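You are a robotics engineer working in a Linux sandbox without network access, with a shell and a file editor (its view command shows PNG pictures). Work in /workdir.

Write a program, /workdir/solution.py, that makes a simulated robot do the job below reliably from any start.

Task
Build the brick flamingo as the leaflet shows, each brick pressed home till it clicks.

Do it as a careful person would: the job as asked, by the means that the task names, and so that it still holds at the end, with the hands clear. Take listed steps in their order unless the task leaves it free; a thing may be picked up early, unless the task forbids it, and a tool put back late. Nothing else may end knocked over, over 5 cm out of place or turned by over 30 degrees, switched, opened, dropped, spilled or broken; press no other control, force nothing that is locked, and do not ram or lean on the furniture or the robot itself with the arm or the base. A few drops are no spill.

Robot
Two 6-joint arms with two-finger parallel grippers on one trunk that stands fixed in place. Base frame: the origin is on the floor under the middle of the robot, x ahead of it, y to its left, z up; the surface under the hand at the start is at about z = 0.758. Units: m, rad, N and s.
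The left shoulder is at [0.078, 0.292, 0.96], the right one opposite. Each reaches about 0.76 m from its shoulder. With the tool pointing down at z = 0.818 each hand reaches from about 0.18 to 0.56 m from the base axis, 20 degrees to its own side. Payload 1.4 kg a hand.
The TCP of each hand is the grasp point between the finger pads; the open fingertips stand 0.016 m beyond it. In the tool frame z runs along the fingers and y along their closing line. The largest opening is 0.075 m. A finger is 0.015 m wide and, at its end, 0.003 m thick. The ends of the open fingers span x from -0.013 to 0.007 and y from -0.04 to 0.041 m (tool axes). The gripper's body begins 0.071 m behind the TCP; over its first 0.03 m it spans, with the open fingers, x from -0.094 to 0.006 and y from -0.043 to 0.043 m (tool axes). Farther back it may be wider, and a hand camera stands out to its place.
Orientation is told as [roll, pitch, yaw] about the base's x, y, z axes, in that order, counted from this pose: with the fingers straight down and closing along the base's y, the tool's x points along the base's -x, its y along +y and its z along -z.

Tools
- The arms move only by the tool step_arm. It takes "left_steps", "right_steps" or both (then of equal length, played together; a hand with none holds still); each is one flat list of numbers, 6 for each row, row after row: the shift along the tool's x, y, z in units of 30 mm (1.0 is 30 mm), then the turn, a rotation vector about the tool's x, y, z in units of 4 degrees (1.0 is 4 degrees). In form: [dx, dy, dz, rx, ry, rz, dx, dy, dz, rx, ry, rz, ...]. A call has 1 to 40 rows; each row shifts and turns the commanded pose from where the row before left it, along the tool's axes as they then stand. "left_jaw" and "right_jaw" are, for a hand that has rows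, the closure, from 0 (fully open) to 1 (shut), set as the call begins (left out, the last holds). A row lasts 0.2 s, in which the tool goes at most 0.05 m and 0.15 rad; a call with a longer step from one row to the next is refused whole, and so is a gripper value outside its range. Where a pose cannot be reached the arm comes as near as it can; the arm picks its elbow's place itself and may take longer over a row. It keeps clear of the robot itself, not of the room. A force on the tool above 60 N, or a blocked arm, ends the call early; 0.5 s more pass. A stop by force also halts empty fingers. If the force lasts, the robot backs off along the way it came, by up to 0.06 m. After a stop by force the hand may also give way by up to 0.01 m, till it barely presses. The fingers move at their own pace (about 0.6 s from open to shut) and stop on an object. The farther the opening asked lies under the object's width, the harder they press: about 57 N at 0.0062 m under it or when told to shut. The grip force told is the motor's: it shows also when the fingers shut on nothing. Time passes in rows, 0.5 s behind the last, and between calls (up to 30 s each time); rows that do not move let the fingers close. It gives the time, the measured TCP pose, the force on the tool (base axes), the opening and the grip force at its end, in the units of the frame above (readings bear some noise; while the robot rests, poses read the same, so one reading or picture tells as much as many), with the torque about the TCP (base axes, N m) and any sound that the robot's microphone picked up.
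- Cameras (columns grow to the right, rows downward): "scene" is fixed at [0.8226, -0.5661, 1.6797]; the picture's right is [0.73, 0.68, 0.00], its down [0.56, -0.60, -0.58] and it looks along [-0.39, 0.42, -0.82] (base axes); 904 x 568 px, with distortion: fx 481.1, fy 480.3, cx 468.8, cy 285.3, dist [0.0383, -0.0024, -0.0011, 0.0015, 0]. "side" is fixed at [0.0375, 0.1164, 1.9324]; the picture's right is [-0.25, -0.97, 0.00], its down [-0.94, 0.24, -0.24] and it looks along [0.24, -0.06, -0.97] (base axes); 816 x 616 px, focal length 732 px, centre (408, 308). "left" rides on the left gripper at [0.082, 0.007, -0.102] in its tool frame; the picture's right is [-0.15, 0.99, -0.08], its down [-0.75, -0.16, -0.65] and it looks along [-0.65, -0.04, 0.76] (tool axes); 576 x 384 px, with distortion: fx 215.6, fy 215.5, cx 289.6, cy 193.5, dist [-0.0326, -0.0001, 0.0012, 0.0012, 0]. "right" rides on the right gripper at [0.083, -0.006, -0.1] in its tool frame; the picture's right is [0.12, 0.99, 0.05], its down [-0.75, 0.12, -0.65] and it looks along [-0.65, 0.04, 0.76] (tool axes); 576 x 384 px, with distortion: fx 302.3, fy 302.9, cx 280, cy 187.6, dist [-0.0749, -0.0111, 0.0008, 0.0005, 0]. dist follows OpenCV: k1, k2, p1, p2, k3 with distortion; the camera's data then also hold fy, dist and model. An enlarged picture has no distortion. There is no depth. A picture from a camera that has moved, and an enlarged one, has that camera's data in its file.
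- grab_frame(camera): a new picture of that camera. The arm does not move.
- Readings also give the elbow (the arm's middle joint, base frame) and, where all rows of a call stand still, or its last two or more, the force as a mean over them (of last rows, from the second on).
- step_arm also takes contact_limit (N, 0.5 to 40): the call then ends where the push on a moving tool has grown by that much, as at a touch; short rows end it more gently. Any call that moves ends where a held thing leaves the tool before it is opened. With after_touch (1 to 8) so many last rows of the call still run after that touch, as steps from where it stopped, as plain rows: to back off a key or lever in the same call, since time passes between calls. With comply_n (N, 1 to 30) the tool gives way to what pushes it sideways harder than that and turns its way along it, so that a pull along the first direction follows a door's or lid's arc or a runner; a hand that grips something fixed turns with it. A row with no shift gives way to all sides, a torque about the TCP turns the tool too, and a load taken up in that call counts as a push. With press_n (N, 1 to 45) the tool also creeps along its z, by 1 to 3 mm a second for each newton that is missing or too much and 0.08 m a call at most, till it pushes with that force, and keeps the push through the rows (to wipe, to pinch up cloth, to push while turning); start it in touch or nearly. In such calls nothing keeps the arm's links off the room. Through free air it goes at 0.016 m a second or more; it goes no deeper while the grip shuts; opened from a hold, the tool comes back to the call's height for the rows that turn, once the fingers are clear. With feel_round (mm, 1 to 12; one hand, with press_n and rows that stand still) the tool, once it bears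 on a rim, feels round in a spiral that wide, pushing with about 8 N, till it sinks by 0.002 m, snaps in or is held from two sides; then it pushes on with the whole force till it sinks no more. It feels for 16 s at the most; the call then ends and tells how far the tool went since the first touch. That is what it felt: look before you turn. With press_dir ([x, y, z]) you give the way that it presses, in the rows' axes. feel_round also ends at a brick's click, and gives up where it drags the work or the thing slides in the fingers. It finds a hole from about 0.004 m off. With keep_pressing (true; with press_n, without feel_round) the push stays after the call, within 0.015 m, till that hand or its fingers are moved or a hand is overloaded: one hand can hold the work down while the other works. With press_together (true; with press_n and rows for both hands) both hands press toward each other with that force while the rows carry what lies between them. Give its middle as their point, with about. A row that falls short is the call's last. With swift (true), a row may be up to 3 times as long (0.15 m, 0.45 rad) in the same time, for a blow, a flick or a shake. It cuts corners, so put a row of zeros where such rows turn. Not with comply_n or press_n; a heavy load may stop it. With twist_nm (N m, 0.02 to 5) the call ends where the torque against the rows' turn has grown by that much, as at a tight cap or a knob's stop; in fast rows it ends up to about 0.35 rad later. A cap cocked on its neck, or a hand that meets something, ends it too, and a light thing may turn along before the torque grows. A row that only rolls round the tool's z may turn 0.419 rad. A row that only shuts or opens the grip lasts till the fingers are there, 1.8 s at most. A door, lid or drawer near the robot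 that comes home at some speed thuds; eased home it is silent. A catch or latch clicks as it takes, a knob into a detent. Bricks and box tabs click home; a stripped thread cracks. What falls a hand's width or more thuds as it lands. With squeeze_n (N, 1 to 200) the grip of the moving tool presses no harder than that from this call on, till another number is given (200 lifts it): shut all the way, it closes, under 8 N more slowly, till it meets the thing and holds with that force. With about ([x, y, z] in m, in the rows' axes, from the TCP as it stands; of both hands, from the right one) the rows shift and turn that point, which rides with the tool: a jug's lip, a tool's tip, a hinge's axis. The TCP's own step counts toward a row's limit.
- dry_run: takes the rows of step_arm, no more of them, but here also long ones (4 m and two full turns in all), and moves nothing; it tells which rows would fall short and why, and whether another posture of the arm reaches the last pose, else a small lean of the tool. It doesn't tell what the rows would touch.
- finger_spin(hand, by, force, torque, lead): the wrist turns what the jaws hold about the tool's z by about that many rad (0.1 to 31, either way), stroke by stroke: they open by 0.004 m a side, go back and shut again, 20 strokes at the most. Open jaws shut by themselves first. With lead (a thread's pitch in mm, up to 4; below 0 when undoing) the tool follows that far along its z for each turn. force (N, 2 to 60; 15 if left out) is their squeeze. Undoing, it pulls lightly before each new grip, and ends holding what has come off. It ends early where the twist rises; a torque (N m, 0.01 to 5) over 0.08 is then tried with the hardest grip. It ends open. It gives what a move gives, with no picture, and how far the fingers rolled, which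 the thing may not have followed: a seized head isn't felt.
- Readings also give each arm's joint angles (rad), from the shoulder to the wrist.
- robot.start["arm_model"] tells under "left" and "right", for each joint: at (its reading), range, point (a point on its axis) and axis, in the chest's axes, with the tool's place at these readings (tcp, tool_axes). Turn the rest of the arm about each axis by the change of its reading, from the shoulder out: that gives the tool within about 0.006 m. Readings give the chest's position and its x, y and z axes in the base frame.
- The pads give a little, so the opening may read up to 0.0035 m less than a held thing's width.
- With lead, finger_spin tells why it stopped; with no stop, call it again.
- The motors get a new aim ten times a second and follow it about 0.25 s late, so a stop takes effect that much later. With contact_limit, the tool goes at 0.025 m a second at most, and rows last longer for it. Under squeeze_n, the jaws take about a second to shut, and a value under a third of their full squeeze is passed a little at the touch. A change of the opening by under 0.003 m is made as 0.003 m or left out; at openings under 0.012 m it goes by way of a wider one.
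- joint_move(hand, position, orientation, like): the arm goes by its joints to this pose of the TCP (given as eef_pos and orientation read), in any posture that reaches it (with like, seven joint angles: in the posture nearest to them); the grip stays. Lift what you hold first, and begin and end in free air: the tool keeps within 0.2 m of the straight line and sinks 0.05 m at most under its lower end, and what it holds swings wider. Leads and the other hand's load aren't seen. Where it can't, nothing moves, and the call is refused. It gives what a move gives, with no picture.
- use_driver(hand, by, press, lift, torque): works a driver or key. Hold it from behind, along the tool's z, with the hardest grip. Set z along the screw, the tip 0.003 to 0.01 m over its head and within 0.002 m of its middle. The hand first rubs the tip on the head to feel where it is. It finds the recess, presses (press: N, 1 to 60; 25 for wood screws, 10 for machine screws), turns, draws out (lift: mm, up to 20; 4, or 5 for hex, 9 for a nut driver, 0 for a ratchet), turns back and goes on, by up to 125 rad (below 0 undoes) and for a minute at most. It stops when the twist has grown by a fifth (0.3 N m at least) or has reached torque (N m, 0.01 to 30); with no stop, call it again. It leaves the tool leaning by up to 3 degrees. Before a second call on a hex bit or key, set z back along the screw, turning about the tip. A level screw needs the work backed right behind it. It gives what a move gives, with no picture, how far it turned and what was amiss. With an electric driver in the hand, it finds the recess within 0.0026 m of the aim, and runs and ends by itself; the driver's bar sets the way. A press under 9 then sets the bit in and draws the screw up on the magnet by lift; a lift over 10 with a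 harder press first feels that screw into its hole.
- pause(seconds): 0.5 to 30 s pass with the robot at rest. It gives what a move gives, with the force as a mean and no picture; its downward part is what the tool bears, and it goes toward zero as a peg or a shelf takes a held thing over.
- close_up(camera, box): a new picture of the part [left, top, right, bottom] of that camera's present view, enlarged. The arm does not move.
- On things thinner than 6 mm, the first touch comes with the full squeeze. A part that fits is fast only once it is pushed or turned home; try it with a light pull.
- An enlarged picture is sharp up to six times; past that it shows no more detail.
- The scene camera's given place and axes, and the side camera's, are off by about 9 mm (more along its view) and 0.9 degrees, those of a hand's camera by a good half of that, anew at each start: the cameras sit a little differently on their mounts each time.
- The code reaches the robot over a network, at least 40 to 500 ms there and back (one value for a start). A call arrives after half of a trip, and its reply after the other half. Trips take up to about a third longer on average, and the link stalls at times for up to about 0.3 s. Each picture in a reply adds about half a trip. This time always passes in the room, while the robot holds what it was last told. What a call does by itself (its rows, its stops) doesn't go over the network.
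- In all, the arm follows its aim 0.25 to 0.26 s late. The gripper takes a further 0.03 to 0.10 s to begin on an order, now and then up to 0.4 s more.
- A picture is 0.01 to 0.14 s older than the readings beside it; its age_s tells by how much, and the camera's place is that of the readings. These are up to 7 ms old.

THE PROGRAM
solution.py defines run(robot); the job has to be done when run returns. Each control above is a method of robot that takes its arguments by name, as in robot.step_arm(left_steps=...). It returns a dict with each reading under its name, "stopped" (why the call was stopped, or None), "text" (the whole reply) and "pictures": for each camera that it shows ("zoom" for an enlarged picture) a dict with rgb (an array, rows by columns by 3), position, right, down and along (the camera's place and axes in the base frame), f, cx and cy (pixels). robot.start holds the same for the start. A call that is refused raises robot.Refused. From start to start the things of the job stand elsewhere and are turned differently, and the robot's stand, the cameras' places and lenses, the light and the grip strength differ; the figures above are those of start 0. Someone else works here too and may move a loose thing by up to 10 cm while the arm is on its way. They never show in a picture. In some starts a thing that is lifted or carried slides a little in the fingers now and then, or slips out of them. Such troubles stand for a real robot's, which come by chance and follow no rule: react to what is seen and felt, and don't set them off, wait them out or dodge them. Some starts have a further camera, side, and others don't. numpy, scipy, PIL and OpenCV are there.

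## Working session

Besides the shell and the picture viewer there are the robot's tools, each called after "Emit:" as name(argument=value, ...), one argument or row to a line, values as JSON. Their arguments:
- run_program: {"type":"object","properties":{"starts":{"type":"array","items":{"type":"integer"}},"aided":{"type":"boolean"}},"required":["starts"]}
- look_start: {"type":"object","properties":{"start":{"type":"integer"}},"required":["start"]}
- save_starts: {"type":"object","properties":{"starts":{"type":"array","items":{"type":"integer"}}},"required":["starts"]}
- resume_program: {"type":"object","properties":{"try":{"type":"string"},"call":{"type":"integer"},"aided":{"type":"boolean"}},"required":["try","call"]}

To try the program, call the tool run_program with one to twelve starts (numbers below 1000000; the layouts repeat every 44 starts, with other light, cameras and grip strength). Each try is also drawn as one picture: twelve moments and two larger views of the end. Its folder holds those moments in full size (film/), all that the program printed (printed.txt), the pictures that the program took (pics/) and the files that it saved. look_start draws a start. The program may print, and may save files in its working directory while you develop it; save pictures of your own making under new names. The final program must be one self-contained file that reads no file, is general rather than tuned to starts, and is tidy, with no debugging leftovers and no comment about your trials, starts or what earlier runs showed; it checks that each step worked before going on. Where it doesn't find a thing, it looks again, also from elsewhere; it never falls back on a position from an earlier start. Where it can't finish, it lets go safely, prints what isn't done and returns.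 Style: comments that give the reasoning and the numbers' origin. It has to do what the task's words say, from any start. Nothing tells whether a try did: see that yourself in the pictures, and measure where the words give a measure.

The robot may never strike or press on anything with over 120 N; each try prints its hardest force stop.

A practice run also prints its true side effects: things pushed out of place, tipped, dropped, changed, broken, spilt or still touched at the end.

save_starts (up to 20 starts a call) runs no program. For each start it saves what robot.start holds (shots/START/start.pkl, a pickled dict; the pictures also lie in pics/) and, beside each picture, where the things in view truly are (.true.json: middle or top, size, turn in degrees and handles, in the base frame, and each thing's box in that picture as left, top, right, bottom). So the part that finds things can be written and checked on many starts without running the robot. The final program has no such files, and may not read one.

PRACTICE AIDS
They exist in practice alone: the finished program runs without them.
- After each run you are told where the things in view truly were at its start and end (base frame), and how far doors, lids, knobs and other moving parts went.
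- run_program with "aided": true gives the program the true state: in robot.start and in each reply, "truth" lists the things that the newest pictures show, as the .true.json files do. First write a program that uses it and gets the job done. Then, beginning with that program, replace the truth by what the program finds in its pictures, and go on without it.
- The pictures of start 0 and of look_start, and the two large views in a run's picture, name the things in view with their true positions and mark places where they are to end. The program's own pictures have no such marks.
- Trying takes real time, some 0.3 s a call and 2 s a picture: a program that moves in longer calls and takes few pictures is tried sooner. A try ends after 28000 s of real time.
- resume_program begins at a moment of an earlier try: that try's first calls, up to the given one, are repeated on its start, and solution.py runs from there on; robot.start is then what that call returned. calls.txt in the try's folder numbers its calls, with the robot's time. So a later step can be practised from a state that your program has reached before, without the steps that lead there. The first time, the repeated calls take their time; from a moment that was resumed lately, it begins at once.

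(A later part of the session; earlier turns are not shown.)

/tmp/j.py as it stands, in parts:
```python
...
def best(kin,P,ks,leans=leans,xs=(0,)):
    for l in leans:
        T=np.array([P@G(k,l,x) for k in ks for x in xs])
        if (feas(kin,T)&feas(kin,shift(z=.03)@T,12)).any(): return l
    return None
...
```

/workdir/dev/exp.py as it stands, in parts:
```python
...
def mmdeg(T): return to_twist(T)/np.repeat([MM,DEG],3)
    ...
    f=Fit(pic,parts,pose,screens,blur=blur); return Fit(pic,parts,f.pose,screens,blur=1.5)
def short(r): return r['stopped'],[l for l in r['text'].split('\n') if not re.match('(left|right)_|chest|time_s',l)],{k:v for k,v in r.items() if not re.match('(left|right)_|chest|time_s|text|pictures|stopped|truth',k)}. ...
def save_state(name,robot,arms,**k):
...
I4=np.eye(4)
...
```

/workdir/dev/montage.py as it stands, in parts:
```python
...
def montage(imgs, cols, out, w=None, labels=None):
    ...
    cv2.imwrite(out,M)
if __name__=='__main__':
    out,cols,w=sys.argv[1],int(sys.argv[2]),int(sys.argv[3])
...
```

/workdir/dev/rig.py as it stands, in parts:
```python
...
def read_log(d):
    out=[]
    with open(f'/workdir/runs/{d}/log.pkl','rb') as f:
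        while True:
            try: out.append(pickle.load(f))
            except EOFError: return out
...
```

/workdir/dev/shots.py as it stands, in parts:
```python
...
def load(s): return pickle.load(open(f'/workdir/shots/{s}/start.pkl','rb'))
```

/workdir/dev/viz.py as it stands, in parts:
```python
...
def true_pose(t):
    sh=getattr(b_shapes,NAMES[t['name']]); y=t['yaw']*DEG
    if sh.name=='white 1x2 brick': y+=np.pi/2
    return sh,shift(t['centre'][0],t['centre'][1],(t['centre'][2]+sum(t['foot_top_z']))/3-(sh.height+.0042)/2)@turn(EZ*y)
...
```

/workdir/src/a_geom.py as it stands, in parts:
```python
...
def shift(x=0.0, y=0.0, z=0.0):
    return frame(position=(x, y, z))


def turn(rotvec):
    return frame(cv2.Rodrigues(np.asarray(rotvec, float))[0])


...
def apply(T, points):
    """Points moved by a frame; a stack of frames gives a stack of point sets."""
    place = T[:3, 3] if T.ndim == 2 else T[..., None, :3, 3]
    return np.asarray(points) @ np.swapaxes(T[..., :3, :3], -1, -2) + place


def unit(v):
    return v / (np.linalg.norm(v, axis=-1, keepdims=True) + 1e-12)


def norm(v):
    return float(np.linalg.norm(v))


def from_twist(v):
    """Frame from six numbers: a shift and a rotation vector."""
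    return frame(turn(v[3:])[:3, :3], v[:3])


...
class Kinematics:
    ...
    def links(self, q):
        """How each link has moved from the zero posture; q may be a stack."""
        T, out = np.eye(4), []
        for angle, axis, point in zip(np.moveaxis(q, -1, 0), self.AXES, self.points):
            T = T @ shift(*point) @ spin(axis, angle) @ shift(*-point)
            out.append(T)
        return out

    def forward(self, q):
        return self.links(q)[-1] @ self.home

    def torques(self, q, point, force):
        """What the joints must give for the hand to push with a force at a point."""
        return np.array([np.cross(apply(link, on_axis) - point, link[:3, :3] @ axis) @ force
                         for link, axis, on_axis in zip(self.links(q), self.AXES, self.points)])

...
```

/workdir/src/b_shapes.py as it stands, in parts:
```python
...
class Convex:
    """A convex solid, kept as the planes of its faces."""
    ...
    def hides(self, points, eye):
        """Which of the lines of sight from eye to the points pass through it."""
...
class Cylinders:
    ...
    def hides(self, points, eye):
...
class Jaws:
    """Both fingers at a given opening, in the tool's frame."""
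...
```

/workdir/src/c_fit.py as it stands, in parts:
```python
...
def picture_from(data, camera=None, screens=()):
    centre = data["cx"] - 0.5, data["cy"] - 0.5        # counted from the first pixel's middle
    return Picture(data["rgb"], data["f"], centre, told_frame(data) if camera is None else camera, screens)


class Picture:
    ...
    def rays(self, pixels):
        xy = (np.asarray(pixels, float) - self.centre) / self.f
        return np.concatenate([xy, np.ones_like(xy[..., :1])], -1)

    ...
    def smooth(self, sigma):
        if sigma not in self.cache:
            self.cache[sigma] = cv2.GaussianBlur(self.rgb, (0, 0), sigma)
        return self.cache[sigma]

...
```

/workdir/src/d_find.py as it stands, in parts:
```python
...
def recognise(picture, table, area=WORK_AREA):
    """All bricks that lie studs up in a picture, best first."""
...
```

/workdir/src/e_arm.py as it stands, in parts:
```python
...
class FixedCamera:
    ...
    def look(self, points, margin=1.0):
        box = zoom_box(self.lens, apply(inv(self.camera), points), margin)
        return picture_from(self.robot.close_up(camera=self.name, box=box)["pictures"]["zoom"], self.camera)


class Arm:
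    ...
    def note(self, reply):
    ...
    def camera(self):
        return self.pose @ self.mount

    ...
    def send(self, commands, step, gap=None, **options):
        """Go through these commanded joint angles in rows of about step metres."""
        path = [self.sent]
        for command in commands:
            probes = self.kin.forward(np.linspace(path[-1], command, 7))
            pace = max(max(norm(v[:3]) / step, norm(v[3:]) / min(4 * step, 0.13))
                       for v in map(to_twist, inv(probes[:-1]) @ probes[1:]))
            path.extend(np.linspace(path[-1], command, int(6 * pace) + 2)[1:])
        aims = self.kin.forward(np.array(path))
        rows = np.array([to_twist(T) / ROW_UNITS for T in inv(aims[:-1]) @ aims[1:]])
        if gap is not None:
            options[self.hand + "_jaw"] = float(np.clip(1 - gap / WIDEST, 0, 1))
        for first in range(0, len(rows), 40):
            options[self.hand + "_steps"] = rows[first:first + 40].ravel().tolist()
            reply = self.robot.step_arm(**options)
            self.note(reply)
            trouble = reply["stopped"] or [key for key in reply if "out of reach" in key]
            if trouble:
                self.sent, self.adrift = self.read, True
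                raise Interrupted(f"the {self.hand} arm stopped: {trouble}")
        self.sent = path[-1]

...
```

```bash
cd /workdir && cat runs/016_start4/out.txt; for s in 24 32; do tail -n 1 runs/016_start$s/out.txt; done
```

```text
#1 home [-1.58 5.86 -4.01 4.15 5.81 0.37] [0.24 0.42 1.03] 1.03 1.7
#2 left fingers 1.16 [6.62 -5.12 -0.15 0.18 -0.22 -0.21]
#3 home [1.99 5.46 -9.06 -6.40 -4.95 8.30] [0.24 -0.42 1.03] 1.07 4
#4 right fingers 1.19 [0.02 -0.62 -9.25 0.02 0.03 0.27]
#5 anchor [-1.02 -1.54 6.18 -2.66 2.17 1.01] 0.634 5.4 (None ())
#5 cands 75
#7 left [-0.50 0.28 -0.22 -0.23 0.29 -1.86] (0.86) [2.55 4.45 -0.03 -2.27 -3.29 2.06]
#9 left [-0.02 -0.78 1.09 -1.03 -0.19 -1.59] (0.783) [3.17 -7.69 -5.68 12 -4.00 -1.94]
#11 left [-0.30 0.11 -0.01 -0.34 0.01 0.04] (0.96) [0.80 1.62 6.99 -3.25 0.14 1.47]
#13 left [-0.81 0.50 -0.35 -0.14 0.51 1.61] (0.893) [-3.20 3.96 0.79 -0.08 -0.30 4.24]
#15 left [-0.92 -0.81 0.77 -0.57 0.45 1.94] (0.858 0.859) [-1.15 -12 2.59 -3.39 1.13 2.45]
#16 cands 40
#18 right [0.88 0.87 -0.45 -0.91 -0.20 -1.98] (0.764) [0.01 -3.09 2.80 4.72 7.87 0.35]
#20 right [1.03 1.00 -0.94 -0.46 -0.32 -0.64] (0.978) [2.72 10 -20 15 -2.18 -1.95]
#22 right [0.88 -0.05 -0.10 -0.36 -0.02 -0.03] (0.971) [0.46 0.18 -6.54 1.56 -2.15 1.87]
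#24 right [0.41 -0.29 0.38 -0.77 0.32 1.75] (0.876) [1.11 -5.11 -1.61 0.87 -5.48 2.41]
#26 right [0.92 1.03 -0.79 -0.59 -0.05 1.98] (1.02) [2.45 -5.19 -2.03 10 3.49 0.38]
#27 [1.16 2.14 1.06 0.94 1.32 1.41 1.10 2.27 1.40 3.04 3.55 2.91] [-3.41 4.43 1.91 0.00 0.00 0.20] ([0.69 -0.18 -0.00 1.43 0.77 2.32] [0.04 0.40 -0.67 1.59 -0.91 -4.28])
#27 [1.72 1.61 1.32 1.41 2.80 2.54 2.61 1.40 2.32] [9.59 -12 0.50 0.00 0.00 -1.68] ([-0.32 -0.43 0.17 -4.82 -3.45 -0.90] [-1.61 0.06 -0.59 -0.21 -0.24 1.38])
#27 [1.34 1.12 0.68 1.89 1.42 1.64 0.78 3.96 3.16 3.82 2.47 4.57] [-0.65 8.56 -1.54 0.00 0.00 0.80] ([0.08 0.08 0.42 0.91 2.68 -0.56] [0.79 0.07 -0.10 -0.83 -0.61 -2.25])
```

```bash
cd /workdir && cat > /tmp/l.py <<'E'
import sys; sys.path.insert(0,'dev')
from exp import *
import os
class R: pass
def get(d):
    f=f'/tmp/views_{d}.pkl'
    if os.path.exists(f): return pickle.load(open(f,'rb'))
    L=read_log(d); r=R(); r.start=L[0][2]; arms={h:Arm(r,h) for h in('left','right')}
    for n,t,k in L:
        if n=='note' and t=='wide': arms[k['hand']].mount=k['mount']
    pl=[true_pose(t) for t in r.start['truth'] if 'base' in t['name']][0][1]; views=[]
    for n,k,rep in [l for l in L if l[0]!='note'][6:28]:
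        if n=='step_arm':
            for A in arms.values(): A.note(rep)
        if n=='close_up':
            A=arms[k['camera']]; pic=picture_from(rep['pictures']['zoom'],A.camera,[(Jaws(A.gap),inv(A.mount))])
            S=[s for s in recognise(pic,pl[2,3],pl[:2,3]+np.array([[-.16],[.16]])) if s.shape is BASE]
            if S: views.append((A.hand,A.read,Fit(pic,[(BASE,I4)],S[0].fit.pose,blur=2).pose))
    out=({h:(A.kin,A.mount) for h,A in arms.items()},pl,views); pickle.dump(out,open(f,'wb')); return out
def grav(kin,q):
    L=kin.links(q); T=kin.forward(q)
    t=kin.torques(q,apply(T,[-.04,0,-.1]),-EZ*10)
    t[:3]+=kin.torques(q,apply(L[2],kin.points[3]),-EZ*10)[:3]
    t[:2]+=kin.torques(q,apply(L[1],kin.points[2]),-EZ*12)[:2]
    return t
if __name__=='__main__':
  for d in sys.argv[1:]:
    arms,pl,views=get(d); print(d)
    for name,mt,mr,fl,bs in(('plain',0,0,0,0),('mount',5,.6,0,0),('flex',0,0,1,0),('mount+flex',5,.6,1,0),('mrot+flex',.5,.6,1,0),('all',5,.6,1,1)):
        sd=np.r_[np.array([1,1,1,3,2,2])*DEG,[mt*MM]*3,[mr*DEG]*3,np.array([.003,.003,.01,.01])*fl,[bs*3*MM]*3,[bs*.5*DEG]*2]
        def res(x):
            P=shift(*x[:3]*MM)@pl@turn(EZ*x[3]*DEG); rows=[x[4:]]
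            for h,q,seen in views:
                p=x[4:].reshape(2,-1)[int(h=='right')]*sd; kin,m=arms[h]
                T=shift(*kin.base)@from_twist(np.r_[p[16:21],0])@shift(*-kin.base)@kin.forward(q+p[:6]+np.r_[0,p[12:16],0]*grav(kin,q))@from_twist(p[6:12])@m@seen
                o=inv(P)@T
                if o[0,0]<0: o=o@turn(EZ*np.pi)
                rows.append(mmdeg(o)/np.repeat([1,.2],3))
            return np.concatenate(rows)
        r=optimize.least_squares(res,np.zeros(4+2*len(sd)),max_nfev=5); e=r.fun[2*len(sd):].reshape(-1,6)
        print(' ',name,'rms',np.sqrt((e**2).mean(0)),'plate',r.x[:4])
        if name in('mount+flex',):
            for p in r.x[4:].reshape(2,-1)*sd: print('      ',p[:6]/DEG,p[6:9]/MM,p[9:12]/DEG,p[12:16]*1000)
E
python3 /tmp/l.py 016_start4 016_start24 016_start32
cat > /tmp/m.py <<'E'
import sys; sys.path.insert(0,'dev')
from exp import *
ims=[];ws=[]
for d in ('016_start4','016_start24','016_start32'):
    L=read_log(d); C=[l for l in L if l[0]!='note']
    for n,t,k in L:
        if n=='note' and t=='hand': ims.append(np.array(C[k['n']][2]['pictures']['zoom']['rgb'])[...,::-1])
        if n=='note' and t=='wide' and d.endswith('24'): ws.append(np.array(C[k['n']][2]['pictures']['zoom']['rgb'])[...,::-1])
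montage(ims,4,'view/m1.png',w=400); montage([ws[i] for i in(1,3,5,7,16,14,12,10)],4,'view/m2.png',w=400)
E
python3 /tmp/m.py
```

```text
016_start4
  plain rms [1.53 0.96 1.23 1.3  1.32 0.93] plate [-3.41  4.48  2.05  0.22]
  mount rms [0.86 0.83 0.68 0.82 0.97 0.77] plate [-4.17  5.61  1.32  0.37]
  flex rms [0.89 1.02 0.7  1.27 1.09 0.88] plate [-3.91  4.07  2.9   0.11]
  mount+flex rms [0.68 0.65 0.48 0.69 0.76 0.66] plate [-3.89  4.91  0.57  0.19]
       [ 0.77 -0.32  0.13  1.06  0.75  2.05] [-0.24 -0.22 -0.53] [-0.07  0.12 -0.18] [0.23 0.64 4.93 3.28]
       [ 0.26 -0.    0.25  1.31 -0.94 -4.06] [0.21 0.45 1.57] [0.38 0.2  0.36] [  0.3   -1.84   5.08 -20.75]
  mrot+flex rms [0.72 0.63 0.48 0.73 0.74 0.66] plate [-3.96  4.45  1.31  0.14]
  all rms [0.43 0.47 0.28 0.47 0.58 0.54] plate [-4.52  2.31  1.95 -0.34]
016_start24
  plain rms [1.36 0.51 1.48 1.3  1.44 0.62] plate [ 8.06 -8.36  1.71 -1.21]
  mount rms [1.12 0.59 1.19 1.05 0.81 0.87] plate [ 8.3  -7.86  1.52 -1.24]
  flex rms [0.94 0.85 1.4  1.07 1.45 0.62] plate [ 8.09 -8.23  0.05 -1.17]
  mount+flex rms [0.86 0.63 1.13 0.82 0.85 0.87] plate [ 7.3  -8.57  0.75 -1.31]
       [-0.29 -1.1   0.98 -5.82 -3.3  -0.51] [ 0.15 -0.66 -4.17] [-0.1  -0.06  0.05] [ 0.37  2.37 -1.23  0.27]
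       [-0.9  -0.39 -0.34 -0.49 -0.4   0.98] [ 0.65  0.26 -0.69] [ 0.24 -0.2  -0.09] [ 0.99  0.13  7.06 -3.49]
  mrot+flex rms [0.95 0.61 1.2  0.89 0.82 0.85] plate [ 7.83 -8.27  0.2  -1.27]
  all rms [0.79 0.49 0.9  0.7  0.82 0.74] plate [ 7.37 -8.43  0.87 -1.41]
016_start32
  plain rms [1.96 1.57 1.81 2.1  1.48 1.04] plate [-1.08  8.09 -1.76  0.74]
  mount rms [0.62 0.94 0.85 0.83 0.77 0.98] plate [ 0.4  10.58 -3.34  1.05]
  flex rms [1.57 1.53 1.47 1.48 1.31 1.18] plate [-0.3   9.12 -1.21  0.79]
  mount+flex rms [0.45 0.75 0.68 0.62 0.48 1.  ] plate [ 0.9  10.75 -3.97  1.02]
       [ 0.38 -0.03  0.17  0.58  2.66 -0.57] [ 0.54 -0.03  2.04] [ 0.12 -0.05  0.05] [ 0.25  1.26  7.41 -4.94]
       [ 0.97  0.18  0.41 -1.68 -0.57 -1.92] [-1.01  0.23  1.54] [ 0.57 -0.2   0.17] [ 0.44 -0.94 11.59 -4.53]
  mrot+flex rms [0.51 0.83 0.65 0.59 0.54 1.03] plate [-0.09  9.69 -2.24  0.97]
  all rms [0.41 0.75 0.64 0.35 0.44 0.8 ] plate [-1.12  8.3  -2.52  0.69]
```

View /workdir/view/m1.png

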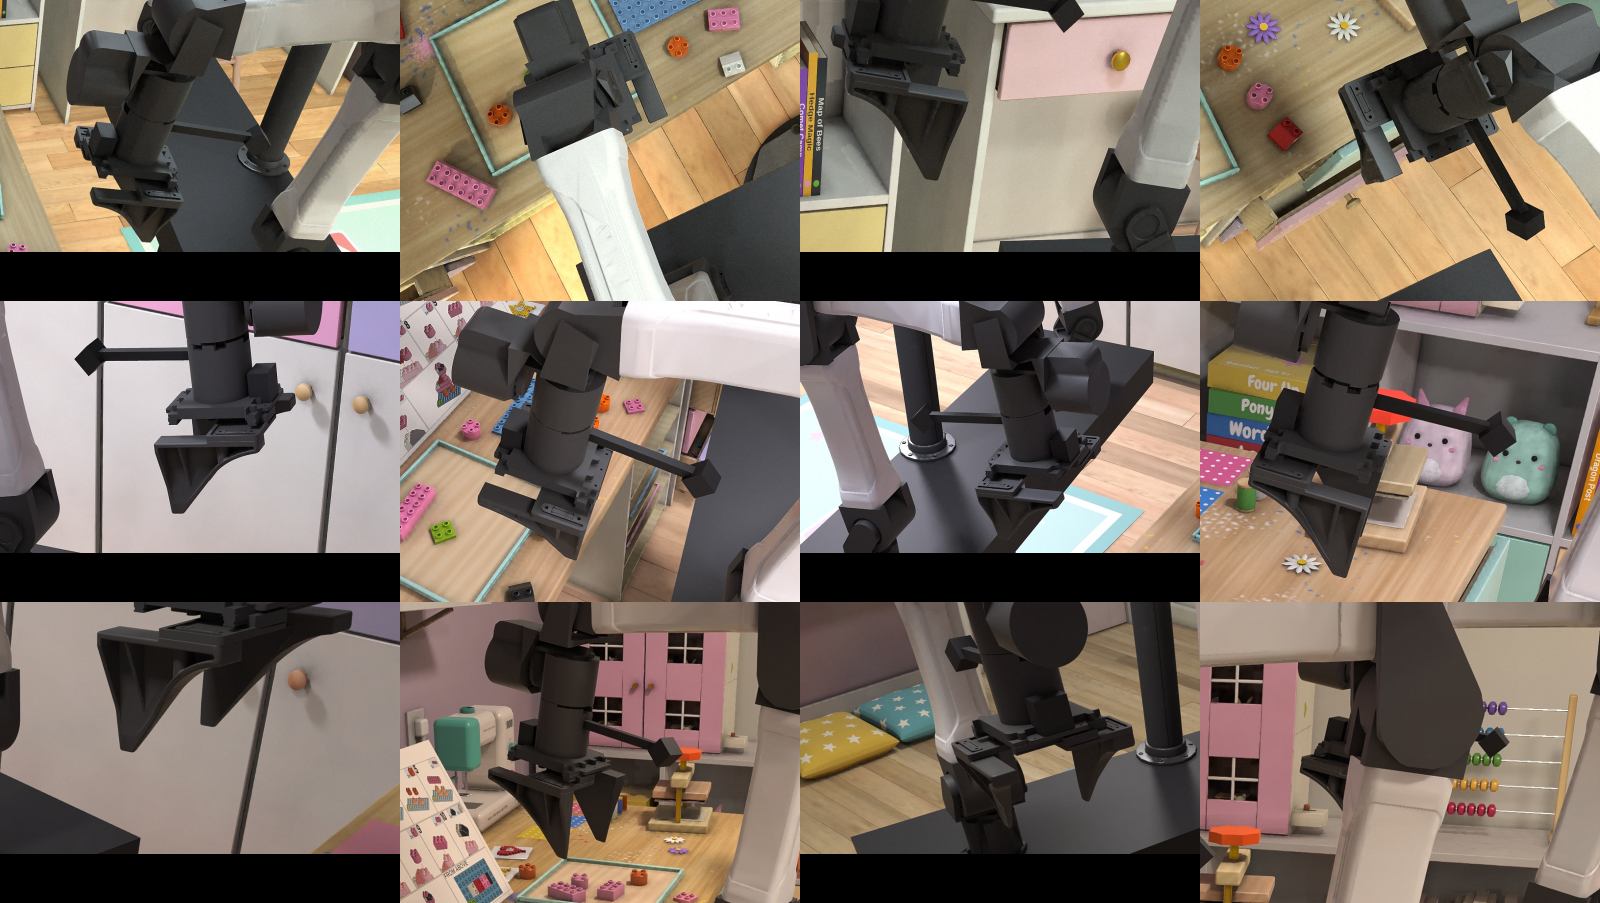

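View /workdir/view/m2.png

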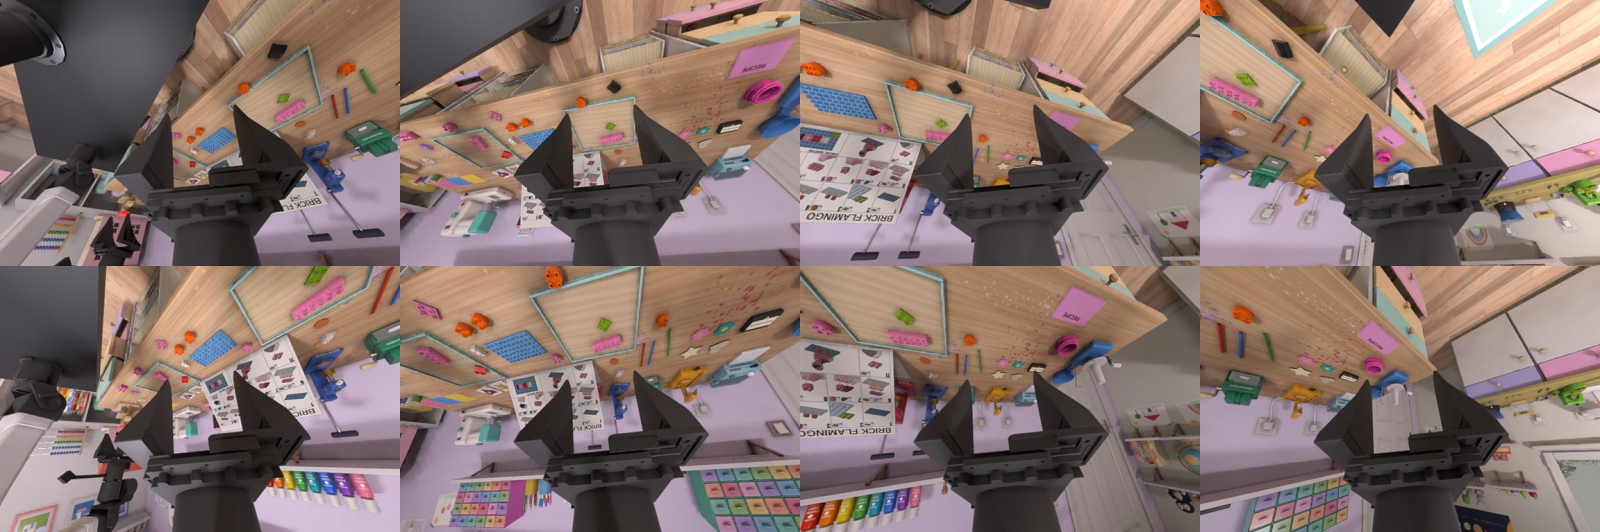

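```bash
cd /workdir && cat > /tmp/n.py <<'E'
import sys; sys.path.insert(0,'dev')
from exp import *
from scipy.spatial import cKDTree
BODY=Convex([(x,y,z) for x in(-.11,.014) for y in(-.075,.075) for z in(-.04,-.3)])
def open_view(pic,mount,gap):
    g=np.stack(np.meshgrid(*[np.arange(2,n,4) for n in pic.size]),-1); P=apply(mount,pic.rays(g.reshape(-1,2))); eye=mount[:3,3]
    hid=(Jaws(gap).hides(P,eye)|BODY.hides(P,eye)).reshape(g.shape[:2])
    return cv2.resize(cv2.erode(np.uint8(~hid),np.ones((7,7))),tuple(pic.size),interpolation=cv2.INTER_NEAREST)
def plane_map(pic,h):
    K=np.array([[pic.f,0,pic.centre[0]],[0,pic.f,pic.centre[1]],[0,0,1]]); return K@(inv(pic.camera)@shift(z=h))[:3,[0,1,3]]
def stereo(a,b,mask,table):
    H=plane_map(b,table)@np.linalg.inv(plane_map(a,table))
    ga,gb=(np.uint8(p.smooth(.7).mean(2)) for p in(a,b))
    gb,mb=(cv2.warpPerspective(i,H,tuple(a.size),flags=cv2.INTER_LINEAR|cv2.WARP_INVERSE_MAP) for i in(gb,mask))
    c=cv2.goodFeaturesToTrack(ga,1500,.01,3,mask=mask&cv2.erode(mb,np.ones((15,15))))
    m=cv2.calcOpticalFlowPyrLK(ga,gb,c,None,winSize=(9,9),maxLevel=2)[0]; back=cv2.calcOpticalFlowPyrLK(gb,ga,m,None,winSize=(9,9),maxLevel=2)[0]
    ra=unit(a.rays(c[:,0]))@a.camera[:3,:3].T; rb=unit(b.rays(cv2.perspectiveTransform(m,H)[:,0]))@b.camera[:3,:3].T
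    n=np.cross(ra,rb); base=(b.camera-a.camera)[:3,3]; d=(np.cross(base,rb)*n).sum(1)/((n*n).sum(1)+1e-12)
    ok=(np.linalg.norm(back-c,axis=2)[:,0]<.4)&(np.abs(unit(n)@base)<.004*d)&(np.linalg.norm(n,axis=1)>.03)
    return (a.camera[:3,3]+ra*d[:,None])[ok]
ims=[]
for d in sys.argv[1:]:
    L=read_log(d); C=[l for l in L if l[0]!='note']; W=[k for n,t,k in L if n=='note' and t=='wide']; table=W[0]['plate'][2,3]
    P=[picture_from(C[k['n']][2]['pictures']['zoom'],k['camera']) for k in W]; M={k['hand']:open_view(p,k['mount'],k['gap']) for k,p in list(zip(W,P))[::18]}
    t=time.time(); X=np.vstack([stereo(P[i],P[i+1],M[W[i]['hand']],table) for i in range(35) if i%9!=8]); X=X[X[:,2]>table+.035]
    n=len(X); X=X[cKDTree(X).query(X,4)[0][:,3]<.025]; print(n,len(X),time.time()-t)
    s=.002; G=np.array([[0,-s,.95],[-s,0,.8],[0,0,1]]); size=(800,420); best=np.zeros(size[::-1],np.float32); top=np.zeros(size[::-1]+(3,),np.float32)
    for p,k in zip(P,W):
        H=plane_map(p,table)@G; w=lambda i:cv2.warpPerspective(i,H,size,flags=cv2.INTER_LINEAR|cv2.WARP_INVERSE_MAP)
        v,u=np.mgrid[:size[1],:size[0]]; dz=H[2,0]*u+H[2,1]*v+H[2,2]
        q=w(M[k['hand']])*(dz>0)/np.hypot(np.hypot(.95-s*v-p.camera[0,3],.8-s*u-p.camera[1,3]),.3); m=q>best; top[m]=w(p.rgb)[m]; best[m]=q[m]
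    im=np.uint8(top[...,::-1]).copy(); ims.append(im.copy())
    for x in X[np.argsort(X[:,2])]: cv2.circle(im,(int((.8-x[1])/s),int((.95-x[0])/s)),2,cv2.applyColorMap(np.uint8([[min(255,(x[2]-table)*1000)]]),cv2.COLORMAP_JET)[0,0].tolist(),-1)
    ims.append(im)
montage(ims,2,'view/m1.png')
E
python3 /tmp/n.py 016_start4 016_start24 016_start32
```

```text
495 400 0.9506452083587646
819 682 0.6602754592895508
442 378 0.6346821784973145
```

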